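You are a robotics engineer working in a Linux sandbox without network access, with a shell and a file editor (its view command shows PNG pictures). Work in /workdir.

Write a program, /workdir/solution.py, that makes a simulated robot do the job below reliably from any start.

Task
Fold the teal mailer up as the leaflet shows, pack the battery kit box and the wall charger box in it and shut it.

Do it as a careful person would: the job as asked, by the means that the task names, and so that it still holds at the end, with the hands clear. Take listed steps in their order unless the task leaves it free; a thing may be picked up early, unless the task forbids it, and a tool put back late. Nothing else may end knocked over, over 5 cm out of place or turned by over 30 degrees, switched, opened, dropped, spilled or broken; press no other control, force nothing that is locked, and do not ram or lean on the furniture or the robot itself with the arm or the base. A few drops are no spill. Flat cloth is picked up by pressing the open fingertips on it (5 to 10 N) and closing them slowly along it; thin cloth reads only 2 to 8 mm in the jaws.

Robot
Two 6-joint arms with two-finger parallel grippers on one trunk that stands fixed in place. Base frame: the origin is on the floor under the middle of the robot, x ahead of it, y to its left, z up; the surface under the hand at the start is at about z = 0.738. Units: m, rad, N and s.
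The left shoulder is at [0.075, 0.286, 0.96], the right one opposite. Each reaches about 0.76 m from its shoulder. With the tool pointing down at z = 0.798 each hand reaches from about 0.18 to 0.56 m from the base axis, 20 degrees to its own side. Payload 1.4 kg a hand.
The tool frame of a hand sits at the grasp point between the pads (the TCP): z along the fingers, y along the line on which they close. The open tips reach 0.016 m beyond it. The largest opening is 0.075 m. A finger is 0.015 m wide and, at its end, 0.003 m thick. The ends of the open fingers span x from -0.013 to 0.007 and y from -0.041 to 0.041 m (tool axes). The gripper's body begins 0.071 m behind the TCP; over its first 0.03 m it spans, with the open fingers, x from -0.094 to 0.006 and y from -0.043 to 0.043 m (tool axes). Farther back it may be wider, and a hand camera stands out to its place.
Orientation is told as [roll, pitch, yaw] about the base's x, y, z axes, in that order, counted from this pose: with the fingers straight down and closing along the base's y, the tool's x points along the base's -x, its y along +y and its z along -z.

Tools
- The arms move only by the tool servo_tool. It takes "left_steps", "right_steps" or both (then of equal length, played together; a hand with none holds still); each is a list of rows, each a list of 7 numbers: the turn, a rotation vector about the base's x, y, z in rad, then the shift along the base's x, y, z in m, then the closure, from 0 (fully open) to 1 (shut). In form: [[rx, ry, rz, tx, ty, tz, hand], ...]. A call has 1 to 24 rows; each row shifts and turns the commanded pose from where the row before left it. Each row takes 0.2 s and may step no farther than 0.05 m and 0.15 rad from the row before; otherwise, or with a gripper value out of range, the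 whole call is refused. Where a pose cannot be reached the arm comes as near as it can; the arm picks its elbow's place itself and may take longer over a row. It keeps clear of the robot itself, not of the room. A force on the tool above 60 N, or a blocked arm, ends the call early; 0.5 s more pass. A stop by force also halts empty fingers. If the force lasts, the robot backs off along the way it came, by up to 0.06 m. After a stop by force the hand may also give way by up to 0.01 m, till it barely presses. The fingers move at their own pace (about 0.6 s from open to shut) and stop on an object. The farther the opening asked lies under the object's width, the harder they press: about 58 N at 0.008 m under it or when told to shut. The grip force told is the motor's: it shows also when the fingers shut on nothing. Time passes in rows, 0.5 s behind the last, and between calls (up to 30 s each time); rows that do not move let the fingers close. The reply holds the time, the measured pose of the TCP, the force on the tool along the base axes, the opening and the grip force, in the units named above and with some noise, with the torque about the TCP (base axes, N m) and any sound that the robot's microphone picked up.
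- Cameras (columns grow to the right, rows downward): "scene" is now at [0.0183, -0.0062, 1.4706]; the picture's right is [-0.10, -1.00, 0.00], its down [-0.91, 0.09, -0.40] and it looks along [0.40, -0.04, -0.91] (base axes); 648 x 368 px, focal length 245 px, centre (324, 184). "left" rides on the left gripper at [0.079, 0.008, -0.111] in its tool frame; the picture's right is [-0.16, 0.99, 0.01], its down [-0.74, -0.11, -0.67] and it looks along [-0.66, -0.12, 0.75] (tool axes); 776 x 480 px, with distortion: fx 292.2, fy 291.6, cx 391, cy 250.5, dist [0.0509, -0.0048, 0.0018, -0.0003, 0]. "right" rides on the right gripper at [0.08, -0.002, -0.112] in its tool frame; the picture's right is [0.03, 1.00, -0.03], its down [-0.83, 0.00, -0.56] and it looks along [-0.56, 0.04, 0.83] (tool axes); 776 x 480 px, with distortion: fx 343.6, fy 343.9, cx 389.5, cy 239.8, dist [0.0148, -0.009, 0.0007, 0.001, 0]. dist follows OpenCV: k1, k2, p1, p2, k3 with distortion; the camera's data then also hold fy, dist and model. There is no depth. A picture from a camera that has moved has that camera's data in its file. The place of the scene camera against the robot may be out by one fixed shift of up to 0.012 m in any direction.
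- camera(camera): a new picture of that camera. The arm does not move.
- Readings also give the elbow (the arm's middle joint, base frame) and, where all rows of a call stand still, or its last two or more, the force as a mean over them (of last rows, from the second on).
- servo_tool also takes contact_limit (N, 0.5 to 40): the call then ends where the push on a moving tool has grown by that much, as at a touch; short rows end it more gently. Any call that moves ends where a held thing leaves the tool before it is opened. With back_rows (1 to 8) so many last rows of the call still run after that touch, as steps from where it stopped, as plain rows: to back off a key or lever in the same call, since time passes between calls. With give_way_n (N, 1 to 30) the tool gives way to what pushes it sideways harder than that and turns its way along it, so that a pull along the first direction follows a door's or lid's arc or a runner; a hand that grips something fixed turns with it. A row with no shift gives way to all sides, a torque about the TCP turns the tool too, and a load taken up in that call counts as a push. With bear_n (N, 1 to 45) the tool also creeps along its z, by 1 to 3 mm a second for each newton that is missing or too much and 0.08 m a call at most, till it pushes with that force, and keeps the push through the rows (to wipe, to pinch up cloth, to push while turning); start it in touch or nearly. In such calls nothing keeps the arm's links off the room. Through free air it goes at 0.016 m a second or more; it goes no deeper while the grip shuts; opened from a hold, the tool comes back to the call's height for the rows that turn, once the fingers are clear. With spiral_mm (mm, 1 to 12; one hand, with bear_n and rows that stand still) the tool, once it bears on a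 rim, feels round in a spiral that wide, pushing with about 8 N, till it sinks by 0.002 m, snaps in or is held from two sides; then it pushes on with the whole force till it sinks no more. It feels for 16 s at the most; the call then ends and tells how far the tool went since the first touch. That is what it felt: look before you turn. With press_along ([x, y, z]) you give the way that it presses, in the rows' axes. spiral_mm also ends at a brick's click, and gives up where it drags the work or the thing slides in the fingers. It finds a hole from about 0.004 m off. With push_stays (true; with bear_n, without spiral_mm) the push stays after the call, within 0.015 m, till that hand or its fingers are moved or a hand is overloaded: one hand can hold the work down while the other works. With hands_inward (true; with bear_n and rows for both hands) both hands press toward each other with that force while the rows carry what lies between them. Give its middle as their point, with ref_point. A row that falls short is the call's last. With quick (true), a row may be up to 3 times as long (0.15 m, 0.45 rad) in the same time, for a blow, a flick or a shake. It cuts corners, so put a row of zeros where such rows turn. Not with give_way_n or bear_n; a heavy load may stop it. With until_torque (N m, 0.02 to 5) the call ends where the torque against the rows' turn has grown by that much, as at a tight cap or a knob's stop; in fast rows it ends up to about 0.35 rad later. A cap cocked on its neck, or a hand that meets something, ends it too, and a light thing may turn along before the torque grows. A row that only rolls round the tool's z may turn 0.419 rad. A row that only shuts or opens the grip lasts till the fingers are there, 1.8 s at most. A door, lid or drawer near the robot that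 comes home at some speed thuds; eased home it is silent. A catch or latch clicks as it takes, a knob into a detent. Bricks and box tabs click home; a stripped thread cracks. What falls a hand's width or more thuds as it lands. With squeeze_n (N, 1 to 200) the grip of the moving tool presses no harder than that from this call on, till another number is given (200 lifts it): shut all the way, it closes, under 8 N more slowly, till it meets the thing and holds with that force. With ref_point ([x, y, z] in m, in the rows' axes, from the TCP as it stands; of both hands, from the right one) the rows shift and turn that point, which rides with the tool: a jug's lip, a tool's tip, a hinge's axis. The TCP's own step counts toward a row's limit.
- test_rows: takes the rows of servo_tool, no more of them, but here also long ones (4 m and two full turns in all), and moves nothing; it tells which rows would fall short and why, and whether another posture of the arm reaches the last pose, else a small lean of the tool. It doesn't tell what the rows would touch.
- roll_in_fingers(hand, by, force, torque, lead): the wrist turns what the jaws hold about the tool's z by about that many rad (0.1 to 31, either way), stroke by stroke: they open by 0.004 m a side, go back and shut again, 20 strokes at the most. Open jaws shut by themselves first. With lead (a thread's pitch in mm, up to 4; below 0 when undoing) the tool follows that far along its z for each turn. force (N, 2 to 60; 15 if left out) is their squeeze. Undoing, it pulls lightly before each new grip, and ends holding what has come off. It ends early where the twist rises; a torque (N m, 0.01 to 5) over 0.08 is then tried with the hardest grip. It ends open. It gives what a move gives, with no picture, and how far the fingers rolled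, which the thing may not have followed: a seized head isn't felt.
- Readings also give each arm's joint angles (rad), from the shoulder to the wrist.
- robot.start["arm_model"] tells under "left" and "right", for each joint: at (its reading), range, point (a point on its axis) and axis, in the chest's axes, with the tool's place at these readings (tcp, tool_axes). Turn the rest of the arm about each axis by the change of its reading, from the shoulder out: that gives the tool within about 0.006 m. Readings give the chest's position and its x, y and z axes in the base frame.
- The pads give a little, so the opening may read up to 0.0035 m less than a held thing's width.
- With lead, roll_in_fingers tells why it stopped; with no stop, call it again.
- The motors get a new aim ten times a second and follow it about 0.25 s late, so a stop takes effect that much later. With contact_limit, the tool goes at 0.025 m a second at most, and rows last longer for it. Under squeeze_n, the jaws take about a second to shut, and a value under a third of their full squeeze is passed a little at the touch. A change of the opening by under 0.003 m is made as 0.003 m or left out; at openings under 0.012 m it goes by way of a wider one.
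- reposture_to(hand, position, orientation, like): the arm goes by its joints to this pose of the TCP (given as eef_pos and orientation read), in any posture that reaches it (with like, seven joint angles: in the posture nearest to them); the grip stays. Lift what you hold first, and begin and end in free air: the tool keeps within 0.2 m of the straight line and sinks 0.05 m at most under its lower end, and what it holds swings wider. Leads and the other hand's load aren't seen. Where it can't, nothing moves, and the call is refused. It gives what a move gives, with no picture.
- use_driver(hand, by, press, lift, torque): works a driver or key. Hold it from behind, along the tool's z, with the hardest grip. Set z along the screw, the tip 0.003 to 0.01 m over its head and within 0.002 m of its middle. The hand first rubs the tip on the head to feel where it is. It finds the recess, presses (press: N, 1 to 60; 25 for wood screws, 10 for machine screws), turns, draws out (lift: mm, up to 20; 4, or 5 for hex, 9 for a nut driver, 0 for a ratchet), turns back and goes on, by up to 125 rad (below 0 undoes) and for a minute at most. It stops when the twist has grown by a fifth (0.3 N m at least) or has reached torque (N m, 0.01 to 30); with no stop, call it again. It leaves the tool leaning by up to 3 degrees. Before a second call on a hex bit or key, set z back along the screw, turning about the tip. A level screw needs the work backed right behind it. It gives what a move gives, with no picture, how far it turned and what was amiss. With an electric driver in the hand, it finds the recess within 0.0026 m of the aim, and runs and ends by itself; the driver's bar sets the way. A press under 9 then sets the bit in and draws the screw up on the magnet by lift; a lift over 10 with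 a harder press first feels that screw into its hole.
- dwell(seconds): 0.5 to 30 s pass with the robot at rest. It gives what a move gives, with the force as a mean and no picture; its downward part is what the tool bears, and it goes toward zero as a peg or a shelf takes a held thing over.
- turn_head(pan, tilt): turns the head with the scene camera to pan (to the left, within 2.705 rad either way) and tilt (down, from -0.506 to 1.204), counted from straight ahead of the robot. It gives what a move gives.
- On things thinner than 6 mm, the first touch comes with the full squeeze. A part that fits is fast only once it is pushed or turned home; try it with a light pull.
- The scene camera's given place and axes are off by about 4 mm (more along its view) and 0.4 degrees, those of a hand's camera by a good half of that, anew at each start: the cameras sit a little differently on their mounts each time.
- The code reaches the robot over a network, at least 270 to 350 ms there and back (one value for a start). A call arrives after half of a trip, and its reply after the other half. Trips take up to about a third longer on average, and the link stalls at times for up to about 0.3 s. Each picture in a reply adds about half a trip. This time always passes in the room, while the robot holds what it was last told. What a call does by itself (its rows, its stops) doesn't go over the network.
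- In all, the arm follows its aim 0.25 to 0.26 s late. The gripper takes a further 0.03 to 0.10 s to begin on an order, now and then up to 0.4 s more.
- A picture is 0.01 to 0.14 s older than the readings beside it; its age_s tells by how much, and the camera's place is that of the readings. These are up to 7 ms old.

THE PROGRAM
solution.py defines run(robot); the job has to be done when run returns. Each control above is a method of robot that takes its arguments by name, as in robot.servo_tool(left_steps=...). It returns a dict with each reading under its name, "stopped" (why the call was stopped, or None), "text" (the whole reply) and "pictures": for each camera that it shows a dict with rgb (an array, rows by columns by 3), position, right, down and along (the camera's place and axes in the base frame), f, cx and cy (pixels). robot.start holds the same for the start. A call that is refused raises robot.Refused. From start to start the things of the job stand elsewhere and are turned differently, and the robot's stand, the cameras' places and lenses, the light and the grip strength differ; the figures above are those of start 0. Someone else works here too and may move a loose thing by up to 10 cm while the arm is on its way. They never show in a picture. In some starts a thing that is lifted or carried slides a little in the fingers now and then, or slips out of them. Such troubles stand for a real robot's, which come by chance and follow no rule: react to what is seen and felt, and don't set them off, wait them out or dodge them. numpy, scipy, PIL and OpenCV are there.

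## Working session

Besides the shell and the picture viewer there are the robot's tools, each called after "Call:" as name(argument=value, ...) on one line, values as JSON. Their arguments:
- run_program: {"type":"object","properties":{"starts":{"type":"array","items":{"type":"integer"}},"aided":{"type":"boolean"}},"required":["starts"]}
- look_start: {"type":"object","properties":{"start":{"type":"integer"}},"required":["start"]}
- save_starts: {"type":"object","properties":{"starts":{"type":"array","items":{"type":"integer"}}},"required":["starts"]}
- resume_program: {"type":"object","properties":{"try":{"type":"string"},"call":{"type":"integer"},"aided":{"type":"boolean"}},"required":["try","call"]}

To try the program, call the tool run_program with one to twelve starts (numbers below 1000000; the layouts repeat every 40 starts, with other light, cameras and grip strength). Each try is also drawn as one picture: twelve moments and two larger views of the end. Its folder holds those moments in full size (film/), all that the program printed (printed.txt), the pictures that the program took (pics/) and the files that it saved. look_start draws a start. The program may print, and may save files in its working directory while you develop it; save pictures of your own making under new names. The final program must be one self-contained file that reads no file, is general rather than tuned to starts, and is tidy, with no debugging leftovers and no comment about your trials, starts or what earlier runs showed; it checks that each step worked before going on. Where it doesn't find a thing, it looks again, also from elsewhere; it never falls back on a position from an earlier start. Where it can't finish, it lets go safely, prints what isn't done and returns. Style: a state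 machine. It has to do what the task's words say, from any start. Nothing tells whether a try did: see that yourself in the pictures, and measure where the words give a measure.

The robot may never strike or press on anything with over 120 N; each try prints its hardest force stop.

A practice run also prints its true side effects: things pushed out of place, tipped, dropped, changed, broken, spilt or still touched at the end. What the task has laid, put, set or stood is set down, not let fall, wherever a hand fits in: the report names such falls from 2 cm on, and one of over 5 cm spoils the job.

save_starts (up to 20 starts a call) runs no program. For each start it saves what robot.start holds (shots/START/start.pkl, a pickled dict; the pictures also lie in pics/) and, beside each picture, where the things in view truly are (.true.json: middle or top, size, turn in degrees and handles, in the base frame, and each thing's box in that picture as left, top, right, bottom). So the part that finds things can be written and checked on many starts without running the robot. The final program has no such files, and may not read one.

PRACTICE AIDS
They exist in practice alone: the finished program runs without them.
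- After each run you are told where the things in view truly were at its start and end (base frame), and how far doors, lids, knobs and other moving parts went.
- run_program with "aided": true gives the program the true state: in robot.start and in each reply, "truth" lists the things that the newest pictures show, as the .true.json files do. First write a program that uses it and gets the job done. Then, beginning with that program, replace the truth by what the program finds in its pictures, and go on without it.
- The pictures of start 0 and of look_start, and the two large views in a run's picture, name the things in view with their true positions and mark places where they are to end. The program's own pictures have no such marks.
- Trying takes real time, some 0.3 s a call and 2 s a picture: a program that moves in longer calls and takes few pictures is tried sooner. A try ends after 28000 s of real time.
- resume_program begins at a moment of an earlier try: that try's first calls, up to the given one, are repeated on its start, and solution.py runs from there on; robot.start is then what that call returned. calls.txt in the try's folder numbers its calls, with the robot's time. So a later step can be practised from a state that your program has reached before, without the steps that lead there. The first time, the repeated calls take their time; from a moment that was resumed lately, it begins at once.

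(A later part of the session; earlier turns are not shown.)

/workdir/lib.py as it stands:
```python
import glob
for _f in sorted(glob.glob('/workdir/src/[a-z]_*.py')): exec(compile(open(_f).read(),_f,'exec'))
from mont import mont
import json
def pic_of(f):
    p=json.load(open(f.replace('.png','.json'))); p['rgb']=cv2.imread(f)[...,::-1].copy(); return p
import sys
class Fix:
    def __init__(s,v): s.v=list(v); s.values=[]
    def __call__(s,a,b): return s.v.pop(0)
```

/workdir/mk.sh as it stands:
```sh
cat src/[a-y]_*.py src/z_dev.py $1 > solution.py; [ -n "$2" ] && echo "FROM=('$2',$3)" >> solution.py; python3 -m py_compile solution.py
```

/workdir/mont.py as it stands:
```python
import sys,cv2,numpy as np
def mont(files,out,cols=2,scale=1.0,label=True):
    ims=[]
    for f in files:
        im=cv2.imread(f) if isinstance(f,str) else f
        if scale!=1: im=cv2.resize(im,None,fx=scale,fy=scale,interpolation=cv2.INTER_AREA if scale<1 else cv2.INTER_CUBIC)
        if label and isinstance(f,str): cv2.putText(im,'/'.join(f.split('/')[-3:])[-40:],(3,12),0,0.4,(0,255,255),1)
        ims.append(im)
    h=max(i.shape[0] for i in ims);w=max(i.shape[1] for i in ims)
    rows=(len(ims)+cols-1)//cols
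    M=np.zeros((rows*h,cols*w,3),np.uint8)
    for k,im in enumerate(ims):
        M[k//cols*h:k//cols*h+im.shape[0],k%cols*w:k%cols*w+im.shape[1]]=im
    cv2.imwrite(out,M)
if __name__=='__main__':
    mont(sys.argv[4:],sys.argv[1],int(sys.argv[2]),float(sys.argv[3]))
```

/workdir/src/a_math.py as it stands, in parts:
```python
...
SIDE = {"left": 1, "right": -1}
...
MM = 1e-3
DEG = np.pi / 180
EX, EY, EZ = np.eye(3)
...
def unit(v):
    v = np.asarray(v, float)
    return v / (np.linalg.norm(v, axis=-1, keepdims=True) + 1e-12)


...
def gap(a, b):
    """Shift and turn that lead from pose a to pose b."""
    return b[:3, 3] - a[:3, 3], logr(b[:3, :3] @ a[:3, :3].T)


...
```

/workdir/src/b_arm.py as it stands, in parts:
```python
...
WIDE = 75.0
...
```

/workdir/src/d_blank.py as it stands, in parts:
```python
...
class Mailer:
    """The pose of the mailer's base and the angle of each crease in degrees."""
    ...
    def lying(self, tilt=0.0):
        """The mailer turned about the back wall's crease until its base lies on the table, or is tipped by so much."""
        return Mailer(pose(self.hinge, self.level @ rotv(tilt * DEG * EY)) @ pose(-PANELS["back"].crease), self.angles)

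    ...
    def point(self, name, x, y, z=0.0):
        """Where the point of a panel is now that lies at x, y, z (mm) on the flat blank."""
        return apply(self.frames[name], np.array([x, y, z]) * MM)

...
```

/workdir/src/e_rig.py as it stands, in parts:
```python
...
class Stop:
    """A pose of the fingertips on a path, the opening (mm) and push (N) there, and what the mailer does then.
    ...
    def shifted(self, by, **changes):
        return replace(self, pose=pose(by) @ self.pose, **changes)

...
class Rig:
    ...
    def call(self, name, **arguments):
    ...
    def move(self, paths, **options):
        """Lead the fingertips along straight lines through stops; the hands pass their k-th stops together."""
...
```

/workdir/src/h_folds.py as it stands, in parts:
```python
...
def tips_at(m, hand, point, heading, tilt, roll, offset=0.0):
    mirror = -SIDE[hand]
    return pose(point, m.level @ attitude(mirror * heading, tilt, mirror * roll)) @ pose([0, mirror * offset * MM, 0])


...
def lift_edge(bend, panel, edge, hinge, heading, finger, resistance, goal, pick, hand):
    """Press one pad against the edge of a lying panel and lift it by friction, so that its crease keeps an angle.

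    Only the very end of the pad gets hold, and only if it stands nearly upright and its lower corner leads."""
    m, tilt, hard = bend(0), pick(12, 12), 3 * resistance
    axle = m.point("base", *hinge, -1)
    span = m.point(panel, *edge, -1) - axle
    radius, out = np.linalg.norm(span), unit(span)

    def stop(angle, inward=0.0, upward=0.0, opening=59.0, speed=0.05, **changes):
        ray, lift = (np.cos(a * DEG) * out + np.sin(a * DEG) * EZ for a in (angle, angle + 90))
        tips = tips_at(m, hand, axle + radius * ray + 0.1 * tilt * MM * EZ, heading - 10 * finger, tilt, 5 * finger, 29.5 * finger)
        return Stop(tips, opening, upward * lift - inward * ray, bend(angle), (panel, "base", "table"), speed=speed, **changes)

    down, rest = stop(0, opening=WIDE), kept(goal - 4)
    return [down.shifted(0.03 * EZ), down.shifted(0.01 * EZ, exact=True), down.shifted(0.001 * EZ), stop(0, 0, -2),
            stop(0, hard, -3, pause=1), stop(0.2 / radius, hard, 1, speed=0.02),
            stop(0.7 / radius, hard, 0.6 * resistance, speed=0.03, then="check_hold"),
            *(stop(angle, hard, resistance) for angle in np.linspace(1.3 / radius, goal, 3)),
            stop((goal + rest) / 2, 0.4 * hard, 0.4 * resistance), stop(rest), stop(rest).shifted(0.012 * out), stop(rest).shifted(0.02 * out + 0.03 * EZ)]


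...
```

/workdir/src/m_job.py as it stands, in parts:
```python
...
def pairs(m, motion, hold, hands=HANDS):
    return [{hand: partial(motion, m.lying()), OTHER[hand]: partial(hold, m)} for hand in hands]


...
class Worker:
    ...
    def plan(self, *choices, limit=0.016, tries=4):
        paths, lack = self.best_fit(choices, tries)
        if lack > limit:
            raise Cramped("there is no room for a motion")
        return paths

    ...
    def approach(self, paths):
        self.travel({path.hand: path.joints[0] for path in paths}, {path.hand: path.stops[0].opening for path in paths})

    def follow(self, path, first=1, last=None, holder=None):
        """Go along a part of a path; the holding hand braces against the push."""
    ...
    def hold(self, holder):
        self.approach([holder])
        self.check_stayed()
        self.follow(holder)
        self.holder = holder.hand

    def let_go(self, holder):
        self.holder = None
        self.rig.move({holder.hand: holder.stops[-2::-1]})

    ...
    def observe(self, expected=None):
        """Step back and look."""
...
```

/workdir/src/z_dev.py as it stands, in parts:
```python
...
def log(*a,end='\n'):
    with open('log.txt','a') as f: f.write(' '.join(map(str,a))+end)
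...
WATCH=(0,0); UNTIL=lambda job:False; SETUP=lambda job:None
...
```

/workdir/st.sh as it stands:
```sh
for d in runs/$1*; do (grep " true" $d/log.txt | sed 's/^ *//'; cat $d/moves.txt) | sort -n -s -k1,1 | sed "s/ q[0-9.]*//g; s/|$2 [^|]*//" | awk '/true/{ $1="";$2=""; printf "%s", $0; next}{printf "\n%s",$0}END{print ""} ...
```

```bash
cd /workdir && cat > exp/w2.py <<'E'
MOST=1; STEP=True; WATCH=(240,600,'scene','left'); UNTIL=lambda job: job.rig.robot.n>240
E
sh mk.sh exp/w2.py 111_start58 233; grep -h "p6,\|p5," runs/111_start77/moves.txt | head -5 | cut -c1-70
```

```text
171 |l -106,66,14 e0.4,6.7,-0.8 F-6,1,-2 p6,-0,1 w59.8 q2.41 |r 97,-76
207 |l 104,36,1 e-4.5,0.2,-1.6 F4,0,30 p-3,0,-28 w0.0 q0.72 |r -105,-5
244 |l -107,54,15 e-0.6,4.5,0.2 F-6,0,-2 p6,-0,1 w59.6 q2.28 |r 100,-7
281 |l -108,66,15 e-1.5,4.0,0.9 F-6,0,-3 p6,-0,1 w59.1 q2.25 |r 101,-7
318 |l -107,61,12 e-0.7,6.6,-1.5 F-7,1,-2 p6,-0,1 w59.8 q2.38 |r 95,-6
```

Call:
resume_program(try="111_start58", call=233, aided=true)

```text
start 58: the program ran to its end; ended at 538 s after 60 calls; force stops 0; side effects: none; picture: runs/116_start58/film.png
truly, at the start (base frame, m): teal mailer middle [0.28, 0.157, 0.733], turned -101.0 degrees; battery kit box middle [0.293, -0.167, 0.74], turned 106.0 degrees; teal mailer inside top [0.284, 0.156, 0.735], turned -101.0 degrees; wall charger box middle [0.395, -0.107, 0.745], turned 139.0 degrees; teal mailer left back ear middle [0.403, 0.271, 0.733], turned to 0.0 degrees (shut 90.0, open 0.0); teal mailer left outer wall middle [0.307, 0.298, 0.733], turned to 0.0 degrees (shut 90.0, open 0.0); lens ring middle [0.436, -0.417, 0.747], turned -83.0 degrees; teal mailer left wall top middle [0.314, 0.335, 0.733], turned to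 0.0 degrees (shut 90.0, open 0.0); lens ring middle [0.431, -0.368, 0.747], turned -83.0 degrees; teal mailer back wall middle [0.379, 0.138, 0.733], turned to -0.0 degrees (shut 90.0, open 0.0); teal mailer left inner wall middle [0.321, 0.371, 0.733], turned to 0.0 degrees (shut 90.0, open 0.0); loudspeaker middle [0.487, -0.415, 0.749], turned -83.0 degrees; teal mailer left lid wing middle [0.501, 0.24, 0.733], turned to 0.0 degrees (shut 90.0, open 0.0); teal mailer left front ear middle [0.207, 0.309, 0.733], turned to -0.0 degrees (shut 90.0, open 0.0); camera module middle [0.424, -0.308, 0.749], turned -83.0 degrees; teal mailer lid middle [0.477, 0.119, 0.733], turned to -0.0 degrees (shut 90.0, open 0.0)
truly, at the end (base frame, m): teal mailer middle [0.328, 0.067, 0.733], turned -114.0 degrees; battery kit box middle [0.33, -0.377, 0.74], turned -90.0 degrees; teal mailer inside top [0.332, 0.065, 0.735], turned -114.0 degrees; wall charger box middle [0.352, -0.497, 0.745], turned 90.0 degrees; teal mailer right back ear middle [0.364, -0.097, 0.733], turned to 0.0 degrees (shut 90.0, open 0.0); teal mailer left outer wall middle [0.387, 0.197, 0.733], turned to 0.0 degrees (shut 90.0, open 0.0); teal mailer right outer wall middle [0.269, -0.063, 0.733], turned to 0.0 degrees (shut 90.0, open 0.0); teal mailer left front ear middle [0.293, 0.231, 0.733], turned to -0.1 degrees (shut 90.0, open 0.0); teal mailer right wall top middle [0.254, -0.098, 0.733], turned to 0.0 degrees (shut 90.0, open 0.0); teal mailer left wall top middle [0.402, 0.232, 0.733], turned to -0.0 degrees (shut 90.0, open 0.0); teal mailer right inner wall middle [0.239, -0.132, 0.733], turned to -0.0 degrees (shut 90.0, open 0.0); teal mailer left inner wall middle [0.418, 0.266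, 0.733], turned to -0.0 degrees (shut 90.0, open 0.0); teal mailer right lid wing middle [0.461, -0.128, 0.733], turned to 0.1 degrees (shut 90.0, open 0.0); teal mailer front wall middle [0.236, 0.108, 0.733], turned to 0.2 degrees (shut 90.0, open 0.0); teal mailer back wall middle [0.42, 0.025, 0.733], turned to 0.0 degrees (shut 90.0, open 0.0); teal mailer left back ear middle [0.475, 0.149, 0.733], turned to 0.0 degrees (shut 90.0, open 0.0)
truly, parts that move: teal mailer left back ear turns from 90 (shut) to 0 (open) degrees: 0 at the start, 0 to 0 on the way, 0 at the end; teal mailer left outer wall turns from 90 (shut) to 0 (open) degrees: 0 at the start, 0 to 1 on the way, 0 at the end; teal mailer left wall top turns from 90 (shut) to 0 (open) degrees: 0 at the start, 0 to 0 on the way, -0 at the end; teal mailer back wall turns from 90 (shut) to 0 (open) degrees: -0 at the start, -0 to 6.5 on the way, 0 at the end; teal mailer left inner wall turns from 90 (shut) to 0 (open) degrees: 0 at the start, 0 to 0 on the way, -0 at the end; teal mailer left lid wing turns from 90 (shut) to 0 (open) degrees: 0 at the start, 0 to 0 on the way, 0 at the end; teal mailer left front ear turns from 90 (shut) to 0 (open) degrees: -0 at the start, -0.1 to -0 on the way, -0.1 at the end; teal mailer lid turns from 90 (shut) to 0 (open) degrees: -0 at the start, -0 to -0 on the way, 0 at the end
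```

```bash
cd /workdir && sh st.sh 116 r | cut -c1-150 | head -14 ; python3 - <<'E'
from lib import *
fs=sorted(glob.glob('runs/116_start58/pics/*_scene.png')); fl=sorted(glob.glob('runs/116_start58/pics/*_left.png')); print(len(fs))
a=[cv2.resize(cv2.imread(f)[120:330,130:470],(776,480),interpolation=cv2.INTER_CUBIC) for f in (fs[3],fs[7])]
b=[cv2.imread(f) for f in (fl[3],fl[6])]
cv2.imwrite('/workdir/tmp/a.png',np.vstack([np.hstack(a),np.hstack(b)]))
E
```

```text
240 |l -110,78,14 e-3.8,-0.0,0.0 F1,0,2 p0,0,0 w75.0   @389,39,733/-24
246 |l -112,77,5 e-5.5,-0.6,-0.4 F-0,-0,1 p0,0,0 w75.0   @389,39,733/-24
249 |l -113,78,1 e-6.8,0.3,-2.6 F1,1,2 p0,-0,-2 w59.0   @389,39,733/-24
252 |l -108,79,1 e-1.7,1.7,-2.2 F-5,-1,5 p6,-0,-3 w59.4   @389,39,733/-24
255 |l -109,79,6 e-2.0,1.5,-1.4 F-7,-1,-4 p6,-0,1 w59.5   @389,39,733/-24
258 |l -108,79,14 e-2.0,1.1,-1.9 F-7,1,-3 p6,-0,1 w59.5   @389,40,733/-24 B=3
261 |l -107,79,26 e-1.5,1.6,-0.1 F-7,1,-2 p6,-0,1 w59.5   @389,40,733/-24 B=6
264 |l -35,81,91 e59.1,3.2,17.4 F0,-0,-2 p7,-0,-0 w59.0   @389,40,733/-24
267 |l -17,82,132 e55.2,3.9,15.2 F0,0,-2 p6,-0,-2 w59.0   @389,40,733/-24
270 |l -72,80,81 e20.8,2.3,3.7 F1,-0,1 p3,-0,-0 w59.0   @389,40,733/-24
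273 |l -108,79,36 e-4.4,0.8,0.5 F-0,1,1 p0,0,0 w59.0   @389,40,733/-24
276 |l -117,78,35 e-1.1,0.4,0.1 F1,2,-0 p0,0,0 w59.0   @389,40,733/-24
279 |l -123,79,67 e1.6,1.2,1.6 F-0,-0,-2 p0,0,0 w59.0   @389,40,733/-24
17
```

View /workdir/tmp/a.png

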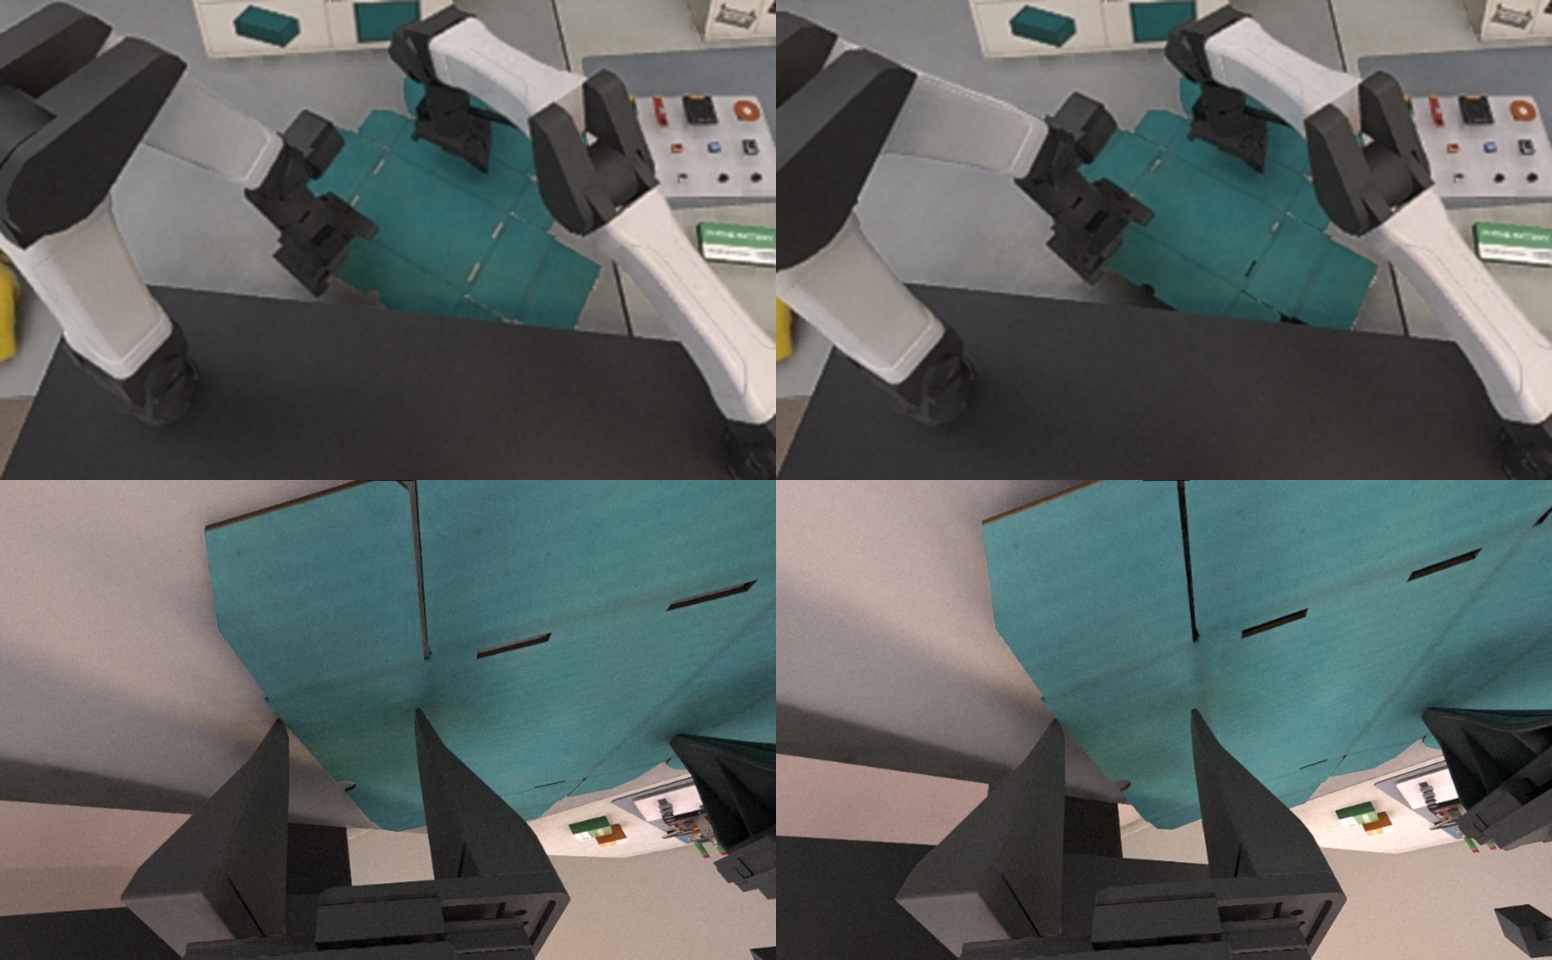

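```bash
cd /workdir && cat > exp/w2.py <<'E'
MOST=1; STEP=True; WATCH=(168,600,'scene'); UNTIL=lambda job: job.rig.robot.n>170
E
sed -i 's/np.linspace(1.3 \/ radius, goal, 3)/np.linspace(1.3 \/ radius, goal, 8)/' src/h_folds.py; sh mk.sh exp/w2.py 111_start77 160; sed -i 's/np.linspace(1.3 \/ radius, goal, 8)/np.linspace(1.3 \/ radius, goal, 3)/' src/h_folds.py
```

```text
(no output)
```

Call:
resume_program(try="111_start77", call=160, aided=true)

```text
start 77: the program ran to its end; ended at 412 s after 53 calls; force stops 0; side effects: none; picture: runs/117_start77/film.png
truly, at the start (base frame, m): teal mailer middle [0.38, 0.199, 0.749], turned -46.0 degrees; battery kit box middle [0.652, 0.108, 0.756], turned -69.0 degrees; teal mailer inside top [0.383, 0.202, 0.75], turned -46.0 degrees; wall charger box middle [0.375, -0.105, 0.759], turned 154.0 degrees; teal mailer left outer wall middle [0.281, 0.302, 0.749], turned to 0.0 degrees (shut 90.0, open 0.0); teal mailer left wall top middle [0.255, 0.33, 0.749], turned to 0.0 degrees (shut 90.0, open 0.0); teal mailer left back ear middle [0.359, 0.366, 0.749], turned to 0.0 degrees (shut 90.0, open 0.0); teal mailer left front ear middle [0.215, 0.228, 0.749], turned to -0.0 degrees (shut 90.0, open 0.0); teal mailer back wall middle [0.453, 0.269, 0.749], turned to -0.0 degrees (shut 90.0, open 0.0); teal mailer left inner wall middle [0.229, 0.357, 0.749], turned to 0.0 degrees (shut 90.0, open 0.0); teal mailer front wall middle [0.308, 0.129, 0.749], turned to 0.0 degrees (shut 90.0, open 0.0); lens ring middle [0.563, -0.353, 0.763], turned -80.0 degrees; lens ring middle [0.572, -0.404, 0.763], turned -80.0 degrees; camera module middle [0.551, -0.29, 0.766], turned -80.0 degrees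; teal mailer left lid wing middle [0.441, 0.427, 0.749], turned to 0.0 degrees (shut 90.0, open 0.0); teal mailer lid middle [0.525, 0.338, 0.749], turned to -0.0 degrees (shut 90.0, open 0.0)
truly, at the end (base frame, m): teal mailer middle [0.406, 0.117, 0.749], turned -77.0 degrees; battery kit box middle [0.359, 0.511, 0.756], turned 1.0 degrees; teal mailer inside top [0.41, 0.118, 0.75], turned -77.0 degrees; wall charger box middle [0.426, -0.353, 0.759], turned -180.0 degrees; teal mailer left outer wall middle [0.375, 0.257, 0.749], turned to 0.0 degrees (shut 90.0, open 0.0); teal mailer left wall top middle [0.366, 0.294, 0.749], turned to -0.0 degrees (shut 90.0, open 0.0); teal mailer right outer wall middle [0.437, -0.023, 0.749], turned to -0.0 degrees (shut 90.0, open 0.0); teal mailer left back ear middle [0.474, 0.27, 0.749], turned to 0.1 degrees (shut 90.0, open 0.0); teal mailer right wall top middle [0.445, -0.059, 0.749], turned to -0.0 degrees (shut 90.0, open 0.0); teal mailer left inner wall middle [0.358, 0.33, 0.749], turned to -0.0 degrees (shut 90.0, open 0.0); teal mailer right front ear middle [0.337, -0.036, 0.749], turned to 0.0 degrees (shut 90.0, open 0.0); teal mailer right inner wall middle [0.453, -0.096, 0.749], turned to 0.0 degrees (shut 90.0, open 0.0); teal mailer left front ear middle [0.279, 0.227, 0.749], turned to 0.1 degrees (shut 90.0, open 0.0); teal mailer right back ear middle [0.532, 0.007, 0.749], turned to 0.0 degrees (shut 90.0, open 0.0); teal mailer front wall middle [0.307, 0.095, 0.749], turned to 0.0 degrees (shut 90.0, open 0.0); teal mailer back wall middle [0.504, 0.139, 0.749], turned to -0.0 degrees (shut 90.0, open 0.0)
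truly, parts that move: teal mailer left outer wall turns from 90 (shut) to 0 (open) degrees: 0 at the start, 0 to 1.6 on the way, 0 at the end; teal mailer left wall top turns from 90 (shut) to 0 (open) degrees: 0 at the start, 0 to 0 on the way, -0 at the end; teal mailer left back ear turns from 90 (shut) to 0 (open) degrees: 0 at the start, 0 to 0.2 on the way, 0.1 at the end; teal mailer left front ear turns from 90 (shut) to 0 (open) degrees: -0 at the start, -0 to 0.1 on the way, 0.1 at the end; teal mailer back wall turns from 90 (shut) to 0 (open) degrees: -0 at the start, -0 to 9.1 on the way, -0 at the end; teal mailer left inner wall turns from 90 (shut) to 0 (open) degrees: 0 at the start, 0 to 0 on the way, -0 at the end; teal mailer front wall turns from 90 (shut) to 0 (open) degrees: 0 at the start, 0 to 3.4 on the way, 0 at the end; teal mailer left lid wing turns from 90 (shut) to 0 (open) degrees: 0 at the start, 0 to 0.2 on the way, 0.2 at the end
```

```bash
cd /workdir && sh st.sh 117 r | cut -c1-150 | head -20; tail -2 runs/117*/log.txt
```

```text
163 |l 105,77,3 e0.4,1.2,0.8 F-2,3,30 p0,0,-28 w0.0
166 |l 105,77,3 e0.4,1.1,0.8 F-1,2,31 p0,0,-28 w0.0 
170 |l 105,77,3 e0.4,1.1,0.8 F-1,1,31 p0,0,-28 w0.0   @468,133,749/11
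172 |l 105,77,3 e0.4,1.1,0.8 F-2,1,30 p-0,0,-28 w0.0   @468,133,749/11
174 |l 105,78,2 e-0.1,1.8,-0.1 F4,0,29 p-3,0,-28 w0.0   @468,133,749/11
176 |l 105,78,2 e0.1,1.8,-0.2 F4,1,29 p-3,0,-28 w0.0   @469,132,749/12
178 |l 105,78,2 e0.0,1.6,-0.3 F5,-1,30 p-3,0,-28 w0.0   @469,132,749/12 B=3
180 |l 105,78,2 e0.4,1.5,-0.1 F5,-1,29 p-3,0,-28 w0.0   @469,132,749/12 B=6
182 |l 105,78,2 e0.2,1.5,-0.5 F2,1,29 p-3,0,-28 w0.0   @470,132,749/12 F=3 B=9
184 |l 105,77,2 e0.1,1.1,-0.8 F1,0,30 p-3,0,-28 w0.0   @471,131,749/13
186 |l 105,77,2 e0.2,1.0,-0.7 F2,2,30 p-3,0,-28 w0.0   @471,131,749/13
188 |l 105,77,1 e0.1,1.3,-1.4 F1,2,29 p-3,0,-28 w0.0   @471,131,749/13
190 |l 105,77,1 e0.1,1.3,-1.4 F1,2,28 p-3,0,-28 w0.0   @471,131,749/13
192 |l 105,77,1 e0.0,1.3,-1.4 F1,1,29 p-3,0,-28 w0.0   @471,131,749/13
194 |l 105,77,2 e0.1,1.1,-0.4 F1,2,30 p-3,0,-28 w0.0   @471,131,749/13
196 |l 104,77,2 e-0.3,1.2,-0.1 F3,0,29 p-1,0,-28 w0.0   @471,131,749/13
198 |l 104,78,2 e-0.2,1.9,-0.1 F0,-1,29 p0,0,-28 w0.0   @471,131,749/13
200 |l 104,78,2 e-0.4,1.9,-0.3 F1,-0,29 p0,0,-28 w0.0   @471,131,749/13
202 |l 104,78,2 e-0.4,1.9,-0.3 F2,-1,29 p0,0,-28 w0.0   @471,131,749/13
204 |l 108,76,7 e3.8,-0.1,4.5 F5,-2,-1 p0,0,0 w0.0  @471,131,749/13
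 213 saw 0.95 @405,110/12.1  B=-0 1s
END clear 213 real 96 cpu 8
```

```bash
cd /workdir && sed -n 2p runs/117*/log.txt; grep -o '^[0-9]*\||r [^|]*' runs/117_start77/moves.txt | tr '\n' ' ' | sed 's/ q[-0-9.]* /\n/g' | head -12
```

```text
160 PLAN lift_front r[78,19] l[105,76,70,-7,5]  5s
163 166 |r -108,-75,13 e-1.7,-2.4,-0.3 F-0,1,1 p0,0,0 w75.0
170 |r -104,-70,7 e1.5,2.3,0.7 F1,0,1 p0,0,0 w75.0
172 |r -107,-71,4 e-0.1,1.6,0.7 F-1,-0,4 p0,-0,-2 w59.3
174 |r -105,-74,4 e1.6,-0.7,0.8 F-5,-1,7 p6,-0,-3 w59.8
176 |r -103,-75,7 e3.2,-2.0,-0.1 F-4,-1,-3 p6,-0,1 w59.8
178 |r -103,-75,15 e3.7,-2.8,-0.3 F-6,-1,-4 p6,-0,1 w59.8
180 |r -102,-76,26 e3.9,-3.5,-0.0 F-7,-2,-3 p6,-0,1 w59.8
182 |r -99,-76,40 e3.7,-3.4,0.1 F-6,-0,-2 p7,-0,1 w59.8
184 |r -76,-72,61 e23.9,1.4,7.6 F-0,1,-2 p7,-0,0 w59.1
186 |r -44,-60,88 e52.2,13.0,21.7 F-0,-1,-2 p7,-0,0 w59.1
188 |r -41,-60,101 e51.1,12.4,21.2 F0,0,-1 p7,-0,-0 w59.1
190 |r -36,-61,111 e49.6,11.5,19.0 F-0,1,-2 p7,-0,-1 w59.1
```

```bash
cd /workdir && cat > exp/t1.py <<'E'
MOST=1; UNTIL=lambda job: True
def SETUP(job):
    work,holder=job.plan(*pairs(job.mailer,lift_front,hold_back_middle))
    job.hold(holder); job.approach([work]); h=work.hand; arm=job.arms[h]
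    def err(): return np.linalg.norm(gap(arm.tip,arm.goal)[0])/MM
    for scale in (1,1.7,0.6):
        st=[replace(s,force=np.multiply(s.force,[scale,scale,1]),then=None) for s in work.stops]
        job.follow(replace(work,stops=st),last=8,holder=holder)
        t0=job.rig.robot.t; es=[]
        for k in range(12):
            job.rig.call('dwell',seconds=1.5); es.append(round(err()))
            if es[-1]>15: break
        log(scale,es,job.rig.robot.t-t0)
        job.rig.move({h:[replace(st[7],force=(0,0,0)),st[0]],holder.hand:[holder.stops[-1]]*2})
E
sh mk.sh exp/t1.py 111_start77 160
```

```text
(no output)
```

Call:
resume_program(try="111_start77", call=160, aided=true)

```text
start 77: the program ran to its end; ended at 407 s after 26 calls; force stops 0; side effects: post box back is still touched; picture: runs/118_start77/film.png
truly, at the start (base frame, m): teal mailer middle [0.38, 0.199, 0.749], turned -46.0 degrees; battery kit box middle [0.652, 0.108, 0.756], turned -69.0 degrees; teal mailer inside top [0.383, 0.202, 0.75], turned -46.0 degrees; wall charger box middle [0.375, -0.105, 0.759], turned 154.0 degrees; teal mailer left outer wall middle [0.281, 0.302, 0.749], turned to 0.0 degrees (shut 90.0, open 0.0); teal mailer left wall top middle [0.255, 0.33, 0.749], turned to 0.0 degrees (shut 90.0, open 0.0); teal mailer left back ear middle [0.359, 0.366, 0.749], turned to 0.0 degrees (shut 90.0, open 0.0); teal mailer left front ear middle [0.215, 0.228, 0.749], turned to -0.0 degrees (shut 90.0, open 0.0); teal mailer back wall middle [0.453, 0.269, 0.749], turned to -0.0 degrees (shut 90.0, open 0.0); teal mailer left inner wall middle [0.229, 0.357, 0.749], turned to 0.0 degrees (shut 90.0, open 0.0); teal mailer front wall middle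 [0.308, 0.129, 0.749], turned to 0.0 degrees (shut 90.0, open 0.0); lens ring middle [0.563, -0.353, 0.763], turned -80.0 degrees; lens ring middle [0.572, -0.404, 0.763], turned -80.0 degrees; camera module middle [0.551, -0.29, 0.766], turned -80.0 degrees; teal mailer left lid wing middle [0.441, 0.427, 0.749], turned to 0.0 degrees (shut 90.0, open 0.0); teal mailer lid middle [0.525, 0.338, 0.749], turned to -0.0 degrees (shut 90.0, open 0.0)
truly, at the end (base frame, m): teal mailer middle [0.408, 0.127, 0.749], turned -82.0 degrees; battery kit box middle [0.359, 0.511, 0.756], turned 1.0 degrees; teal mailer inside top [0.412, 0.128, 0.75], turned -82.0 degrees; wall charger box middle [0.426, -0.353, 0.759], turned -180.0 degrees; teal mailer right back ear middle [0.525, 0.006, 0.749], turned to 0.3 degrees (shut 90.0, open 0.0); teal mailer front wall middle [0.309, 0.114, 0.749], turned to 0.8 degrees (shut 90.0, open 0.0); teal mailer back wall middle [0.509, 0.14, 0.749], turned to -0.0 degrees (shut 90.0, open 0.0); teal mailer left front ear middle [0.292, 0.248, 0.749], turned to -0.0 degrees (shut 90.0, open 0.0); teal mailer right lid wing middle [0.624, 0.032, 0.749], turned to 0.1 degrees (shut 90.0, open 0.0); teal mailer right outer wall middle [0.427, -0.015, 0.749], turned to 0.1 degrees (shut 90.0, open 0.0); teal mailer lid middle [0.607, 0.153, 0.749], turned to 0.0 degrees (shut 90.0, open 0.0); teal mailer right wall top middle [0.432, -0.052, 0.749], turned to -0.0 degrees (shut 90.0, open 0.0); teal mailer left outer wall middle [0.39, 0.269, 0.749], turned to 0.0 degrees (shut 90.0, open 0.0); teal mailer left wall top middle [0.385, 0.306, 0.749], turned to -0.0 degrees (shut 90.0, open 0.0); teal mailer right inner wall middle [0.437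, -0.089, 0.749], turned to 0.0 degrees (shut 90.0, open 0.0); teal mailer left inner wall middle [0.38, 0.343, 0.749], turned to -0.0 degrees (shut 90.0, open 0.0)
truly, parts that move: teal mailer left outer wall turns from 90 (shut) to 0 (open) degrees: 0 at the start, 0 to 0.1 on the way, 0 at the end; teal mailer left wall top turns from 90 (shut) to 0 (open) degrees: 0 at the start, 0 to 0 on the way, -0 at the end; teal mailer left back ear turns from 90 (shut) to 0 (open) degrees: 0 at the start, 0 to 0.1 on the way, 0.1 at the end; teal mailer left front ear turns from 90 (shut) to 0 (open) degrees: -0 at the start, -0 to -0 on the way, -0 at the end; teal mailer back wall turns from 90 (shut) to 0 (open) degrees: -0 at the start, -0 to 5.9 on the way, -0 at the end; teal mailer left inner wall turns from 90 (shut) to 0 (open) degrees: 0 at the start, 0 to 0 on the way, -0 at the end; teal mailer front wall turns from 90 (shut) to 0 (open) degrees: 0 at the start, 0 to 2.3 on the way, 0.8 at the end; teal mailer left lid wing turns from 90 (shut) to 0 (open) degrees: 0 at the start, 0 to 0 on the way, 0 at the end
```

```bash
cd /workdir && cat runs/118*/log.txt
```

```text
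resumed /workdir/runs/111_start77/ck_0160_.pkl
160 PLAN lift_front l[65,8] r[108,71,102,14,-15]  4s
1 [8, 8, 8, 8, 8, 8, 8, 9, 9, 9, 9, 9] 0
   [186] stopped in row 16 (right hand): the arm was blocked (hand on something outside); the commanded pose is now the
on.py", line 2694, in run
    SETUP(job)
    ~~~~~^^^^^
  File "solution.py", line 2709, in SETUP
    job.follow(replace(work,stops=st),last=8,holder=holder)
    ~~~~~~~~~~^^^^^^^^^^^^^^^^^^^^^^^^^^^^^^^^^^^^^^^^^^^^^
  File "solution.py", line 2101, in follow
    self.rig.move(moves)
    ~~~~~~~~~~~~~^^^^^^^
  File "solution.py", line 2646, in <lambda>
    old=getattr(cls,name); setattr(cls,name,lambda *a,**k:f(old,*a,**k))
                                                          ~^^^^^^^^^^^^
  File "solution.py", line 2668, in _
    try: old(s,paths,**k)
         ~~~^^^^^^^^^^^^^
  File "solution.py", line 751, in move
    self.play(rows, **options)
    ~~~~~~~~~^^^^^^^^^^^^^^^^^
  File "solution.py", line 715, in play
    raise Trouble(why)
<run_path>.Trouble: stopped in row 16 (right hand): the arm was blocked (hand on something outside); the commanded pose is now the measured one

END walls 186 real 83 cpu 5
```

```bash
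cd /workdir && cat > exp/t1.py <<'E'
MOST=1; UNTIL=lambda job: True
def lift2(m,hand,y,tilt,roll,yaw,share,hard,angles,down=3):
    finger=-1; axle=m.point("base",66.4,y,-1); span=m.point('front',-135.5,y,-1)-axle; radius,out=np.linalg.norm(span),unit(span)
    def stop(angle,inward=0.,upward=0.,opening=59.,speed=.05,**c):
        ray,lift=(np.cos(a*DEG)*out+np.sin(a*DEG)*EZ for a in (angle,angle+90))
        tips=tips_at(m,hand,axle+radius*ray+0.1*abs(tilt)*MM*EZ,90-yaw*finger,tilt,(roll-share*angle)*finger,29.5*finger)
        return Stop(tips,opening,upward*lift-inward*ray,m,speed=speed,**c)
    d=stop(0,opening=WIDE)
    return [d.shifted(.03*EZ),d.shifted(.01*EZ,exact=True),d.shifted(.001*EZ),stop(0,0,-2),stop(0,hard,-down,pause=1),stop(1,hard,1,speed=.02)],[stop(a,hard,min(2.1,.8+a/10)) for a in angles]
def SETUP(job):
    for v in VAR:
        work,holder=job.plan(*pairs(job.mailer,lift_front,hold_back_middle,['left']))
        job.hold(holder); job.approach([work]); h=work.hand; arm=job.arms[h]
        def err(): return np.linalg.norm(gap(arm.tip,arm.goal)[0])/MM
        a,b=lift2(job.mailer.lying(),h,SIDE[h]*work.values[0],*v,range(4,20,3))
        job.follow(replace(work,stops=a),holder=holder); es=[]
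        for s in b:
            job.rig.move({h:[s]}); es.append(round(err()))
            if es[-1]>18: break
        log(v,es)
        job.rig.move({h:[replace(s,force=(0,0,0))]+[replace(b[0],force=(0,0,0))]*int(es[-1]<=18)+[a[0]]}); job.let_go(holder); job.observe()
        job.mailer=Mailer(job.mailer.lying().place)
VAR=[(8,5,10,0,6.3),(8,5,10,0,4),(8,5,10,-1,6.3),(20,5,10,0,6.3),(8,1,10,0,6.3),(8,5,10,1,6.3)]
E
sh mk.sh exp/t1.py 111_start77 160
```

```text
(no output)
```

Call:
resume_program(try="111_start77", call=160)

```text
start 77: the program ran to its end; ended at 617 s after 136 calls; force stops 0; side effects: none; picture: runs/119_start77/film.png
truly, at the start (base frame, m): teal mailer middle [0.38, 0.199, 0.749], turned -46.0 degrees; battery kit box middle [0.652, 0.108, 0.756], turned -69.0 degrees; teal mailer inside top [0.383, 0.202, 0.75], turned -46.0 degrees; wall charger box middle [0.375, -0.105, 0.759], turned 154.0 degrees; teal mailer left outer wall middle [0.281, 0.302, 0.749], turned to 0.0 degrees (shut 90.0, open 0.0); teal mailer left wall top middle [0.255, 0.33, 0.749], turned to 0.0 degrees (shut 90.0, open 0.0); teal mailer left back ear middle [0.359, 0.366, 0.749], turned to 0.0 degrees (shut 90.0, open 0.0); teal mailer left front ear middle [0.215, 0.228, 0.749], turned to -0.0 degrees (shut 90.0, open 0.0); teal mailer back wall middle [0.453, 0.269, 0.749], turned to -0.0 degrees (shut 90.0, open 0.0); teal mailer left inner wall middle [0.229, 0.357, 0.749], turned to 0.0 degrees (shut 90.0, open 0.0); teal mailer front wall middle [0.308, 0.129, 0.749], turned to 0.0 degrees (shut 90.0, open 0.0); lens ring middle [0.563, -0.353, 0.763], turned -80.0 degrees; lens ring middle [0.572, -0.404, 0.763], turned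 -80.0 degrees; camera module middle [0.551, -0.29, 0.766], turned -80.0 degrees; teal mailer left lid wing middle [0.441, 0.427, 0.749], turned to 0.0 degrees (shut 90.0, open 0.0); teal mailer lid middle [0.525, 0.338, 0.749], turned to -0.0 degrees (shut 90.0, open 0.0)
truly, at the end (base frame, m): teal mailer middle [0.409, 0.13, 0.751], turned -83.0 degrees; battery kit box middle [0.359, 0.511, 0.756], turned 1.0 degrees; teal mailer inside top [0.413, 0.13, 0.752], turned -83.0 degrees; wall charger box middle [0.426, -0.353, 0.759], turned -180.0 degrees; teal mailer left outer wall middle [0.392, 0.272, 0.751], turned to 0.0 degrees (shut 90.0, open 0.0); teal mailer left wall top middle [0.388, 0.309, 0.751], turned to 0.0 degrees (shut 90.0, open 0.0); teal mailer right outer wall middle [0.426, -0.012, 0.751], turned to 0.2 degrees (shut 90.0, open 0.0); teal mailer right wall top middle [0.43, -0.05, 0.751], turned to 0.0 degrees (shut 90.0, open 0.0); teal mailer left inner wall middle [0.383, 0.346, 0.751], turned to 0.0 degrees (shut 90.0, open 0.0); teal mailer right front ear middle [0.326, -0.016, 0.754], turned to 0.0 degrees (shut 90.0, open 0.0); teal mailer right inner wall middle [0.434, -0.087, 0.751], turned to 0.1 degrees (shut 90.0, open 0.0); teal mailer left back ear middle [0.492, 0.275, 0.749], turned to 0.1 degrees (shut 90.0, open 0.0); teal mailer left front ear middle [0.294, 0.252, 0.754], turned to -0.0 degrees (shut 90.0, open 0.0); teal mailer right back ear middle [0.524, 0.007, 0.749], turned to 0.5 degrees (shut 90.0, open 0.0); teal mailer front wall middle [0.309, 0.118, 0.754], turned to 0.7 degrees (shut 90.0, open 0.0); teal mailer back wall middle [0.509, 0.142, 0.749], turned to 1.7 degrees (shut 90.0, open 0.0)
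truly, parts that move: teal mailer left outer wall turns from 90 (shut) to 0 (open) degrees: 0 at the start, 0 to 1.3 on the way, 0 at the end; teal mailer left wall top turns from 90 (shut) to 0 (open) degrees: 0 at the start, 0 to 0 on the way, 0 at the end; teal mailer left back ear turns from 90 (shut) to 0 (open) degrees: 0 at the start, 0 to 0.1 on the way, 0.1 at the end; teal mailer left front ear turns from 90 (shut) to 0 (open) degrees: -0 at the start, -0.1 to -0 on the way, -0 at the end; teal mailer back wall turns from 90 (shut) to 0 (open) degrees: -0 at the start, -0 to 20.6 on the way, 1.7 at the end; teal mailer left inner wall turns from 90 (shut) to 0 (open) degrees: 0 at the start, 0 to 0 on the way, 0 at the end; teal mailer front wall turns from 90 (shut) to 0 (open) degrees: 0 at the start, -0.1 to 6.1 on the way, 0.7 at the end; teal mailer left lid wing turns from 90 (shut) to 0 (open) degrees: 0 at the start, 0 to 0 on the way, 0 at the end
```

```bash
cd /workdir && cat runs/119*/log.txt | grep -v PLAN | cut -c1-150 | head -30
```

```text
resumed /workdir/runs/111_start77/ck_0160_.pkl
(8, 5, 10, 0, 6.3) [6, 7, 7, 9, 48]
 184 saw 0.95 @404,115/9.6  0s
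(8, 5, 10, 0, 4) [4, 4, 4, 36]
 206 saw 0.95   0s
(8, 5, 10, -1, 6.3) [5, 6, 6, 6, 5, 8]
 230 saw 0.94   0s
(20, 5, 10, 0, 6.3) [5, 6, 6, 6, 6, 6]
 254 saw 0.95   0s
(8, 1, 10, 0, 6.3) [45]
 272 saw 0.94 @408,120/7.4  F=5 0s
(8, 5, 10, 1, 6.3) [6, 6, 6, 7, 7, 7]
 296 saw 0.94 @409,123/6.3  0s
END walls 296 real 321 cpu 34
```

```bash
cd /workdir && sed -i 's/range(4,20,3)/range(4,35,3)/; s/^VAR=.*/VAR=[(8,5,10,0,4),(8,9,10,0,4),(20,5,10,0,4),(8,5,20,0,4),(8,5,3,0,4),(8,5,10,-1,4),(8,5,10,0,6.3),(8,5,10,-1,6.3),(8,5,10,0,9)]/; s/job.let_go(holder); job.observe()/job.let_go(holder)\n        if es[-1]<18: return\n        job.observe()/' exp/t1.py; sh mk.sh exp/t1.py 111_start58 233
```

```text
(no output)
```

Call:
resume_program(try="111_start58", call=233)

```text
start 58: the program ran to its end; ended at 863 s after 239 calls; force stops 0; side effects: none; picture: runs/120_start58/film.png
truly, at the start (base frame, m): teal mailer middle [0.28, 0.157, 0.733], turned -101.0 degrees; battery kit box middle [0.293, -0.167, 0.74], turned 106.0 degrees; teal mailer inside top [0.284, 0.156, 0.735], turned -101.0 degrees; wall charger box middle [0.395, -0.107, 0.745], turned 139.0 degrees; teal mailer left back ear middle [0.403, 0.271, 0.733], turned to 0.0 degrees (shut 90.0, open 0.0); teal mailer left outer wall middle [0.307, 0.298, 0.733], turned to 0.0 degrees (shut 90.0, open 0.0); lens ring middle [0.436, -0.417, 0.747], turned -83.0 degrees; teal mailer left wall top middle [0.314, 0.335, 0.733], turned to 0.0 degrees (shut 90.0, open 0.0); lens ring middle [0.431, -0.368, 0.747], turned -83.0 degrees; teal mailer back wall middle [0.379, 0.138, 0.733], turned to -0.0 degrees (shut 90.0, open 0.0); teal mailer left inner wall middle [0.321, 0.371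, 0.733], turned to 0.0 degrees (shut 90.0, open 0.0); loudspeaker middle [0.487, -0.415, 0.749], turned -83.0 degrees; teal mailer left lid wing middle [0.501, 0.24, 0.733], turned to 0.0 degrees (shut 90.0, open 0.0); teal mailer left front ear middle [0.207, 0.309, 0.733], turned to -0.0 degrees (shut 90.0, open 0.0); camera module middle [0.424, -0.308, 0.749], turned -83.0 degrees; teal mailer lid middle [0.477, 0.119, 0.733], turned to -0.0 degrees (shut 90.0, open 0.0)
truly, at the end (base frame, m): teal mailer middle [0.331, 0.066, 0.733], turned -114.0 degrees; battery kit box middle [0.33, -0.377, 0.74], turned -90.0 degrees; teal mailer inside top [0.335, 0.065, 0.735], turned -114.0 degrees; wall charger box middle [0.352, -0.497, 0.745], turned 90.0 degrees; teal mailer tuck flap middle [0.601, -0.056, 0.733], turned to -0.0 degrees (shut 90.0, open 0.0); teal mailer lid middle [0.514, -0.016, 0.733], turned to 0.0 degrees (shut 90.0, open 0.0); teal mailer right lid wing middle [0.464, -0.129, 0.733], turned to 0.2 degrees (shut 90.0, open 0.0); logic board middle [0.534, -0.236, 0.748], turned -83.0 degrees; teal mailer left front ear middle [0.296, 0.23, 0.733], turned to 0.0 degrees (shut 90.0, open 0.0); teal mailer left outer wall middle [0.39, 0.197, 0.733], turned to 0.0 degrees (shut 90.0, open 0.0); teal mailer left wall top middle [0.406, 0.231, 0.733], turned to 0.1 degrees (shut 90.0, open 0.0); teal mailer left lid wing middle [0.566, 0.095, 0.733], turned to 0.2 degrees (shut 90.0, open 0.0); teal mailer left inner wall middle [0.421, 0.265, 0.733], turned to 0.1 degrees (shut 90.0, open 0.0); teal mailer back wall middle [0.423, 0.025, 0.733], turned to -0.0 degrees (shut 90.0, open 0.0); earpiece middle [0.468, -0.254, 0.749], turned -83.0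 degrees; charging port board middle [0.54, -0.285, 0.749], turned -83.0 degrees
truly, parts that move: teal mailer left back ear turns from 90 (shut) to 0 (open) degrees: 0 at the start, 0 to 0 on the way, 0 at the end; teal mailer left outer wall turns from 90 (shut) to 0 (open) degrees: 0 at the start, 0 to 0 on the way, 0 at the end; teal mailer left wall top turns from 90 (shut) to 0 (open) degrees: 0 at the start, 0 to 0.1 on the way, 0.1 at the end; teal mailer back wall turns from 90 (shut) to 0 (open) degrees: -0 at the start, -0 to 6.9 on the way, -0 at the end; teal mailer left inner wall turns from 90 (shut) to 0 (open) degrees: 0 at the start, 0 to 0.1 on the way, 0.1 at the end; teal mailer left lid wing turns from 90 (shut) to 0 (open) degrees: 0 at the start, 0 to 0.2 on the way, 0.2 at the end; teal mailer left front ear turns from 90 (shut) to 0 (open) degrees: -0 at the start, -0.1 to -0 on the way, 0 at the end; teal mailer lid turns from 90 (shut) to 0 (open) degrees: -0 at the start, -0 to 6.6 on the way, 0 at the end
```

```bash
cd /workdir && cat runs/120*/log.txt | grep -v PLAN | cut -c1-150 | head -30
```

```text
resumed /workdir/runs/111_start58/ck_0233_.pkl
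   [240] left hand out of reach, approached as far as the arm can: row 3 (row 3: the arm would meet the robot's body; s
   [241] left hand out of reach, approached as far as the arm can: row 1 (row 1: the arm would meet the robot's body; s
   [242] left hand out of reach, approached as far as the arm can: row 1 (row 1: the arm would meet the robot's body; s
   [243] left hand out of reach, approached as far as the arm can: row 1 (row 1: the arm would meet the robot's body; s
   [244] left hand out of reach, approached as far as the arm can: row 1 (row 1: the arm would meet the robot's body; s
   [245] left hand out of reach, approached as far as the arm can: row 1 (row 1: the arm would meet the robot's body; s
   [246] left hand out of reach, approached as far as the arm can: row 1 (row 1: the arm would meet the robot's body; s
   [247] left hand out of reach, approached as far as the arm can: row 1 (row 1: the arm would meet the robot's body; s
   [248] left hand out of reach, approached as far as the arm can: row 2 (row 2: the arm would meet the robot's body; s
(8, 5, 10, 0, 4) [49]
   [251] left hand out of reach, approached as far as the arm can: row 2 (row 2: the arm would meet the robot's body; s
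   [252] left hand out of reach, approached as far as the arm can: row 1 (row 1: the arm would meet the robot's body; s
   [253] left hand out of reach, approached as far as the arm can: row 1 (row 1: the arm would meet the robot's body; s
 261 saw 0.87   0s
   [267] left hand out of reach, approached as far as the arm can: row 3 (row 3: the arm would meet the robot's body; s
   [268] left hand out of reach, approached as far as the arm can: row 1 (row 1: the arm would meet the robot's body; s
   [269] left hand out of reach, approached as far as the arm can: row 1 (row 1: the arm would meet the robot's body; s
   [270] left hand out of reach, approached as far as the arm can: row 1 (row 1: the arm would meet the robot's body; s
   [271] left hand out of reach, approached as far as the arm can: row 1 (row 1: the arm would meet the robot's body; s
   [272] left hand out of reach, approached as far as the arm can: row 1 (row 1: the arm would meet the robot's body; s
   [273] left hand out of reach, approached as far as the arm can: row 1 (row 1: the arm would meet the robot's body; s
   [274] left hand out of reach, approached as far as the arm can: row 1 (row 1: the arm would meet the robot's body; s
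   [275] left hand out of reach, approached as far as the arm can: row 2 (row 2: the arm would meet the robot's body; s
(8, 9, 10, 0, 4) [56]
   [278] left hand out of reach, approached as far as the arm can: row 1 (row 1: the arm would meet the robot's body; s
   [279] left hand out of reach, approached as far as the arm can: row 1 (row 1: the arm would meet the robot's body; s
   [280] left hand out of reach, approached as far as the arm can: row 1 (row 1: the arm would meet the robot's body; s
 288 saw 0.88   0s
(20, 5, 10, 0, 4) [2, 2, 2, 3, 3, 41]
```

```bash
cd /workdir && awk '/out of reach/{n++} /^\(/{print $0, "OOR",n} /saw/{n=0}' runs/120*/log.txt | cut -c1-150
```

```text
(8, 5, 10, 0, 4) [49] OOR 9
(8, 9, 10, 0, 4) [56] OOR 9
(20, 5, 10, 0, 4) [2, 2, 2, 3, 3, 41] OOR 0
(8, 5, 20, 0, 4) [3, 10, 20] OOR 16
(8, 5, 3, 0, 4) [41] OOR 5
(8, 5, 10, -1, 4) [46] OOR 8
(8, 5, 10, 0, 6.3) [67] OOR 7
(8, 5, 10, -1, 6.3) [63] OOR 8
(8, 5, 10, 0, 9) [93] OOR 7
```

```bash
cd /workdir && awk '$1>=288 && $1<=312' runs/120*/moves.txt | sed 's/ q[0-9.]*//g' | cut -c1-140; grep PLAN runs/120*/log.txt | sed -n 3p; grep -c . runs/120*/calls.txt
```

```text
291 |r 139,-29,2 e33.1,11.1,-1.1 F-2,-4,29 p0,0,-28 w0.0
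294 |l -108,78,13 e-1.5,0.7,-0.3 F-1,-0,1 p0,0,0 w75.0 |r 140,-29,2 e33.5,11.0,-1.1 F-3,-4,29 p0,0,-28 w0.0
298 |l -108,76,7 e-1.5,-0.6,-0.5 F-4,1,-2 p4,-0,1 w59.0 |r 137,-30,1 e31.3,10.8,-2.2 F1,2,29 p-2,0,-28 w0.0
299 |l -108,76,17 e-1.8,-0.7,-0.3 F-4,1,-3 p4,-0,1 w59.0 |r 137,-30,1 e31.3,10.8,-2.2 F-0,0,30 p-2,0,-28 w0.0
300 |l -107,76,28 e-1.7,-0.3,-0.5 F-5,1,-2 p4,-0,1 w59.0 |r 137,-30,1 e31.3,10.8,-2.2 F1,1,29 p-2,0,-28 w0.0
301 |l -106,76,39 e-2.1,-0.3,0.3 F-6,0,-2 p4,-0,1 w59.0 |r 137,-30,1 e31.3,10.8,-2.2 F0,0,29 p-2,0,-28 w0.0
302 |l -104,76,48 e-2.5,-0.6,-1.4 F-5,-0,-3 p4,-0,1 w59.0 |r 137,-30,1 e31.3,10.8,-2.2 F0,0,29 p-2,0,-28 w0.0
303 |l -102,76,58 e-2.9,-0.9,-1.1 F-5,0,-2 p4,-0,1 w59.0 |r 137,-30,1 e31.3,10.8,-2.2 F0,0,29 p-2,0,-28 w0.0
304 |l -57,75,83 e38.4,-2.5,13.3 F1,-1,-1 p4,0,1 w58.6 |r 137,-30,1 e31.2,10.8,-2.2 F-0,1,30 p-2,0,-28 w0.0
305 |l -107,75,33 e-0.1,-2.8,-0.8 F0,1,2 p0,0,0 w74.6 |r 137,-30,1 e31.4,10.9,-2.2 F-0,1,29 p-2,0,-28 w0.0
306 |r 138,-29,38 e32.1,11.6,0.5 F-0,-0,-1 p0,0,0 w0.0
288 PLAN lift_front l[82,23] r[106,40,93,-9,2]  1s
472
```

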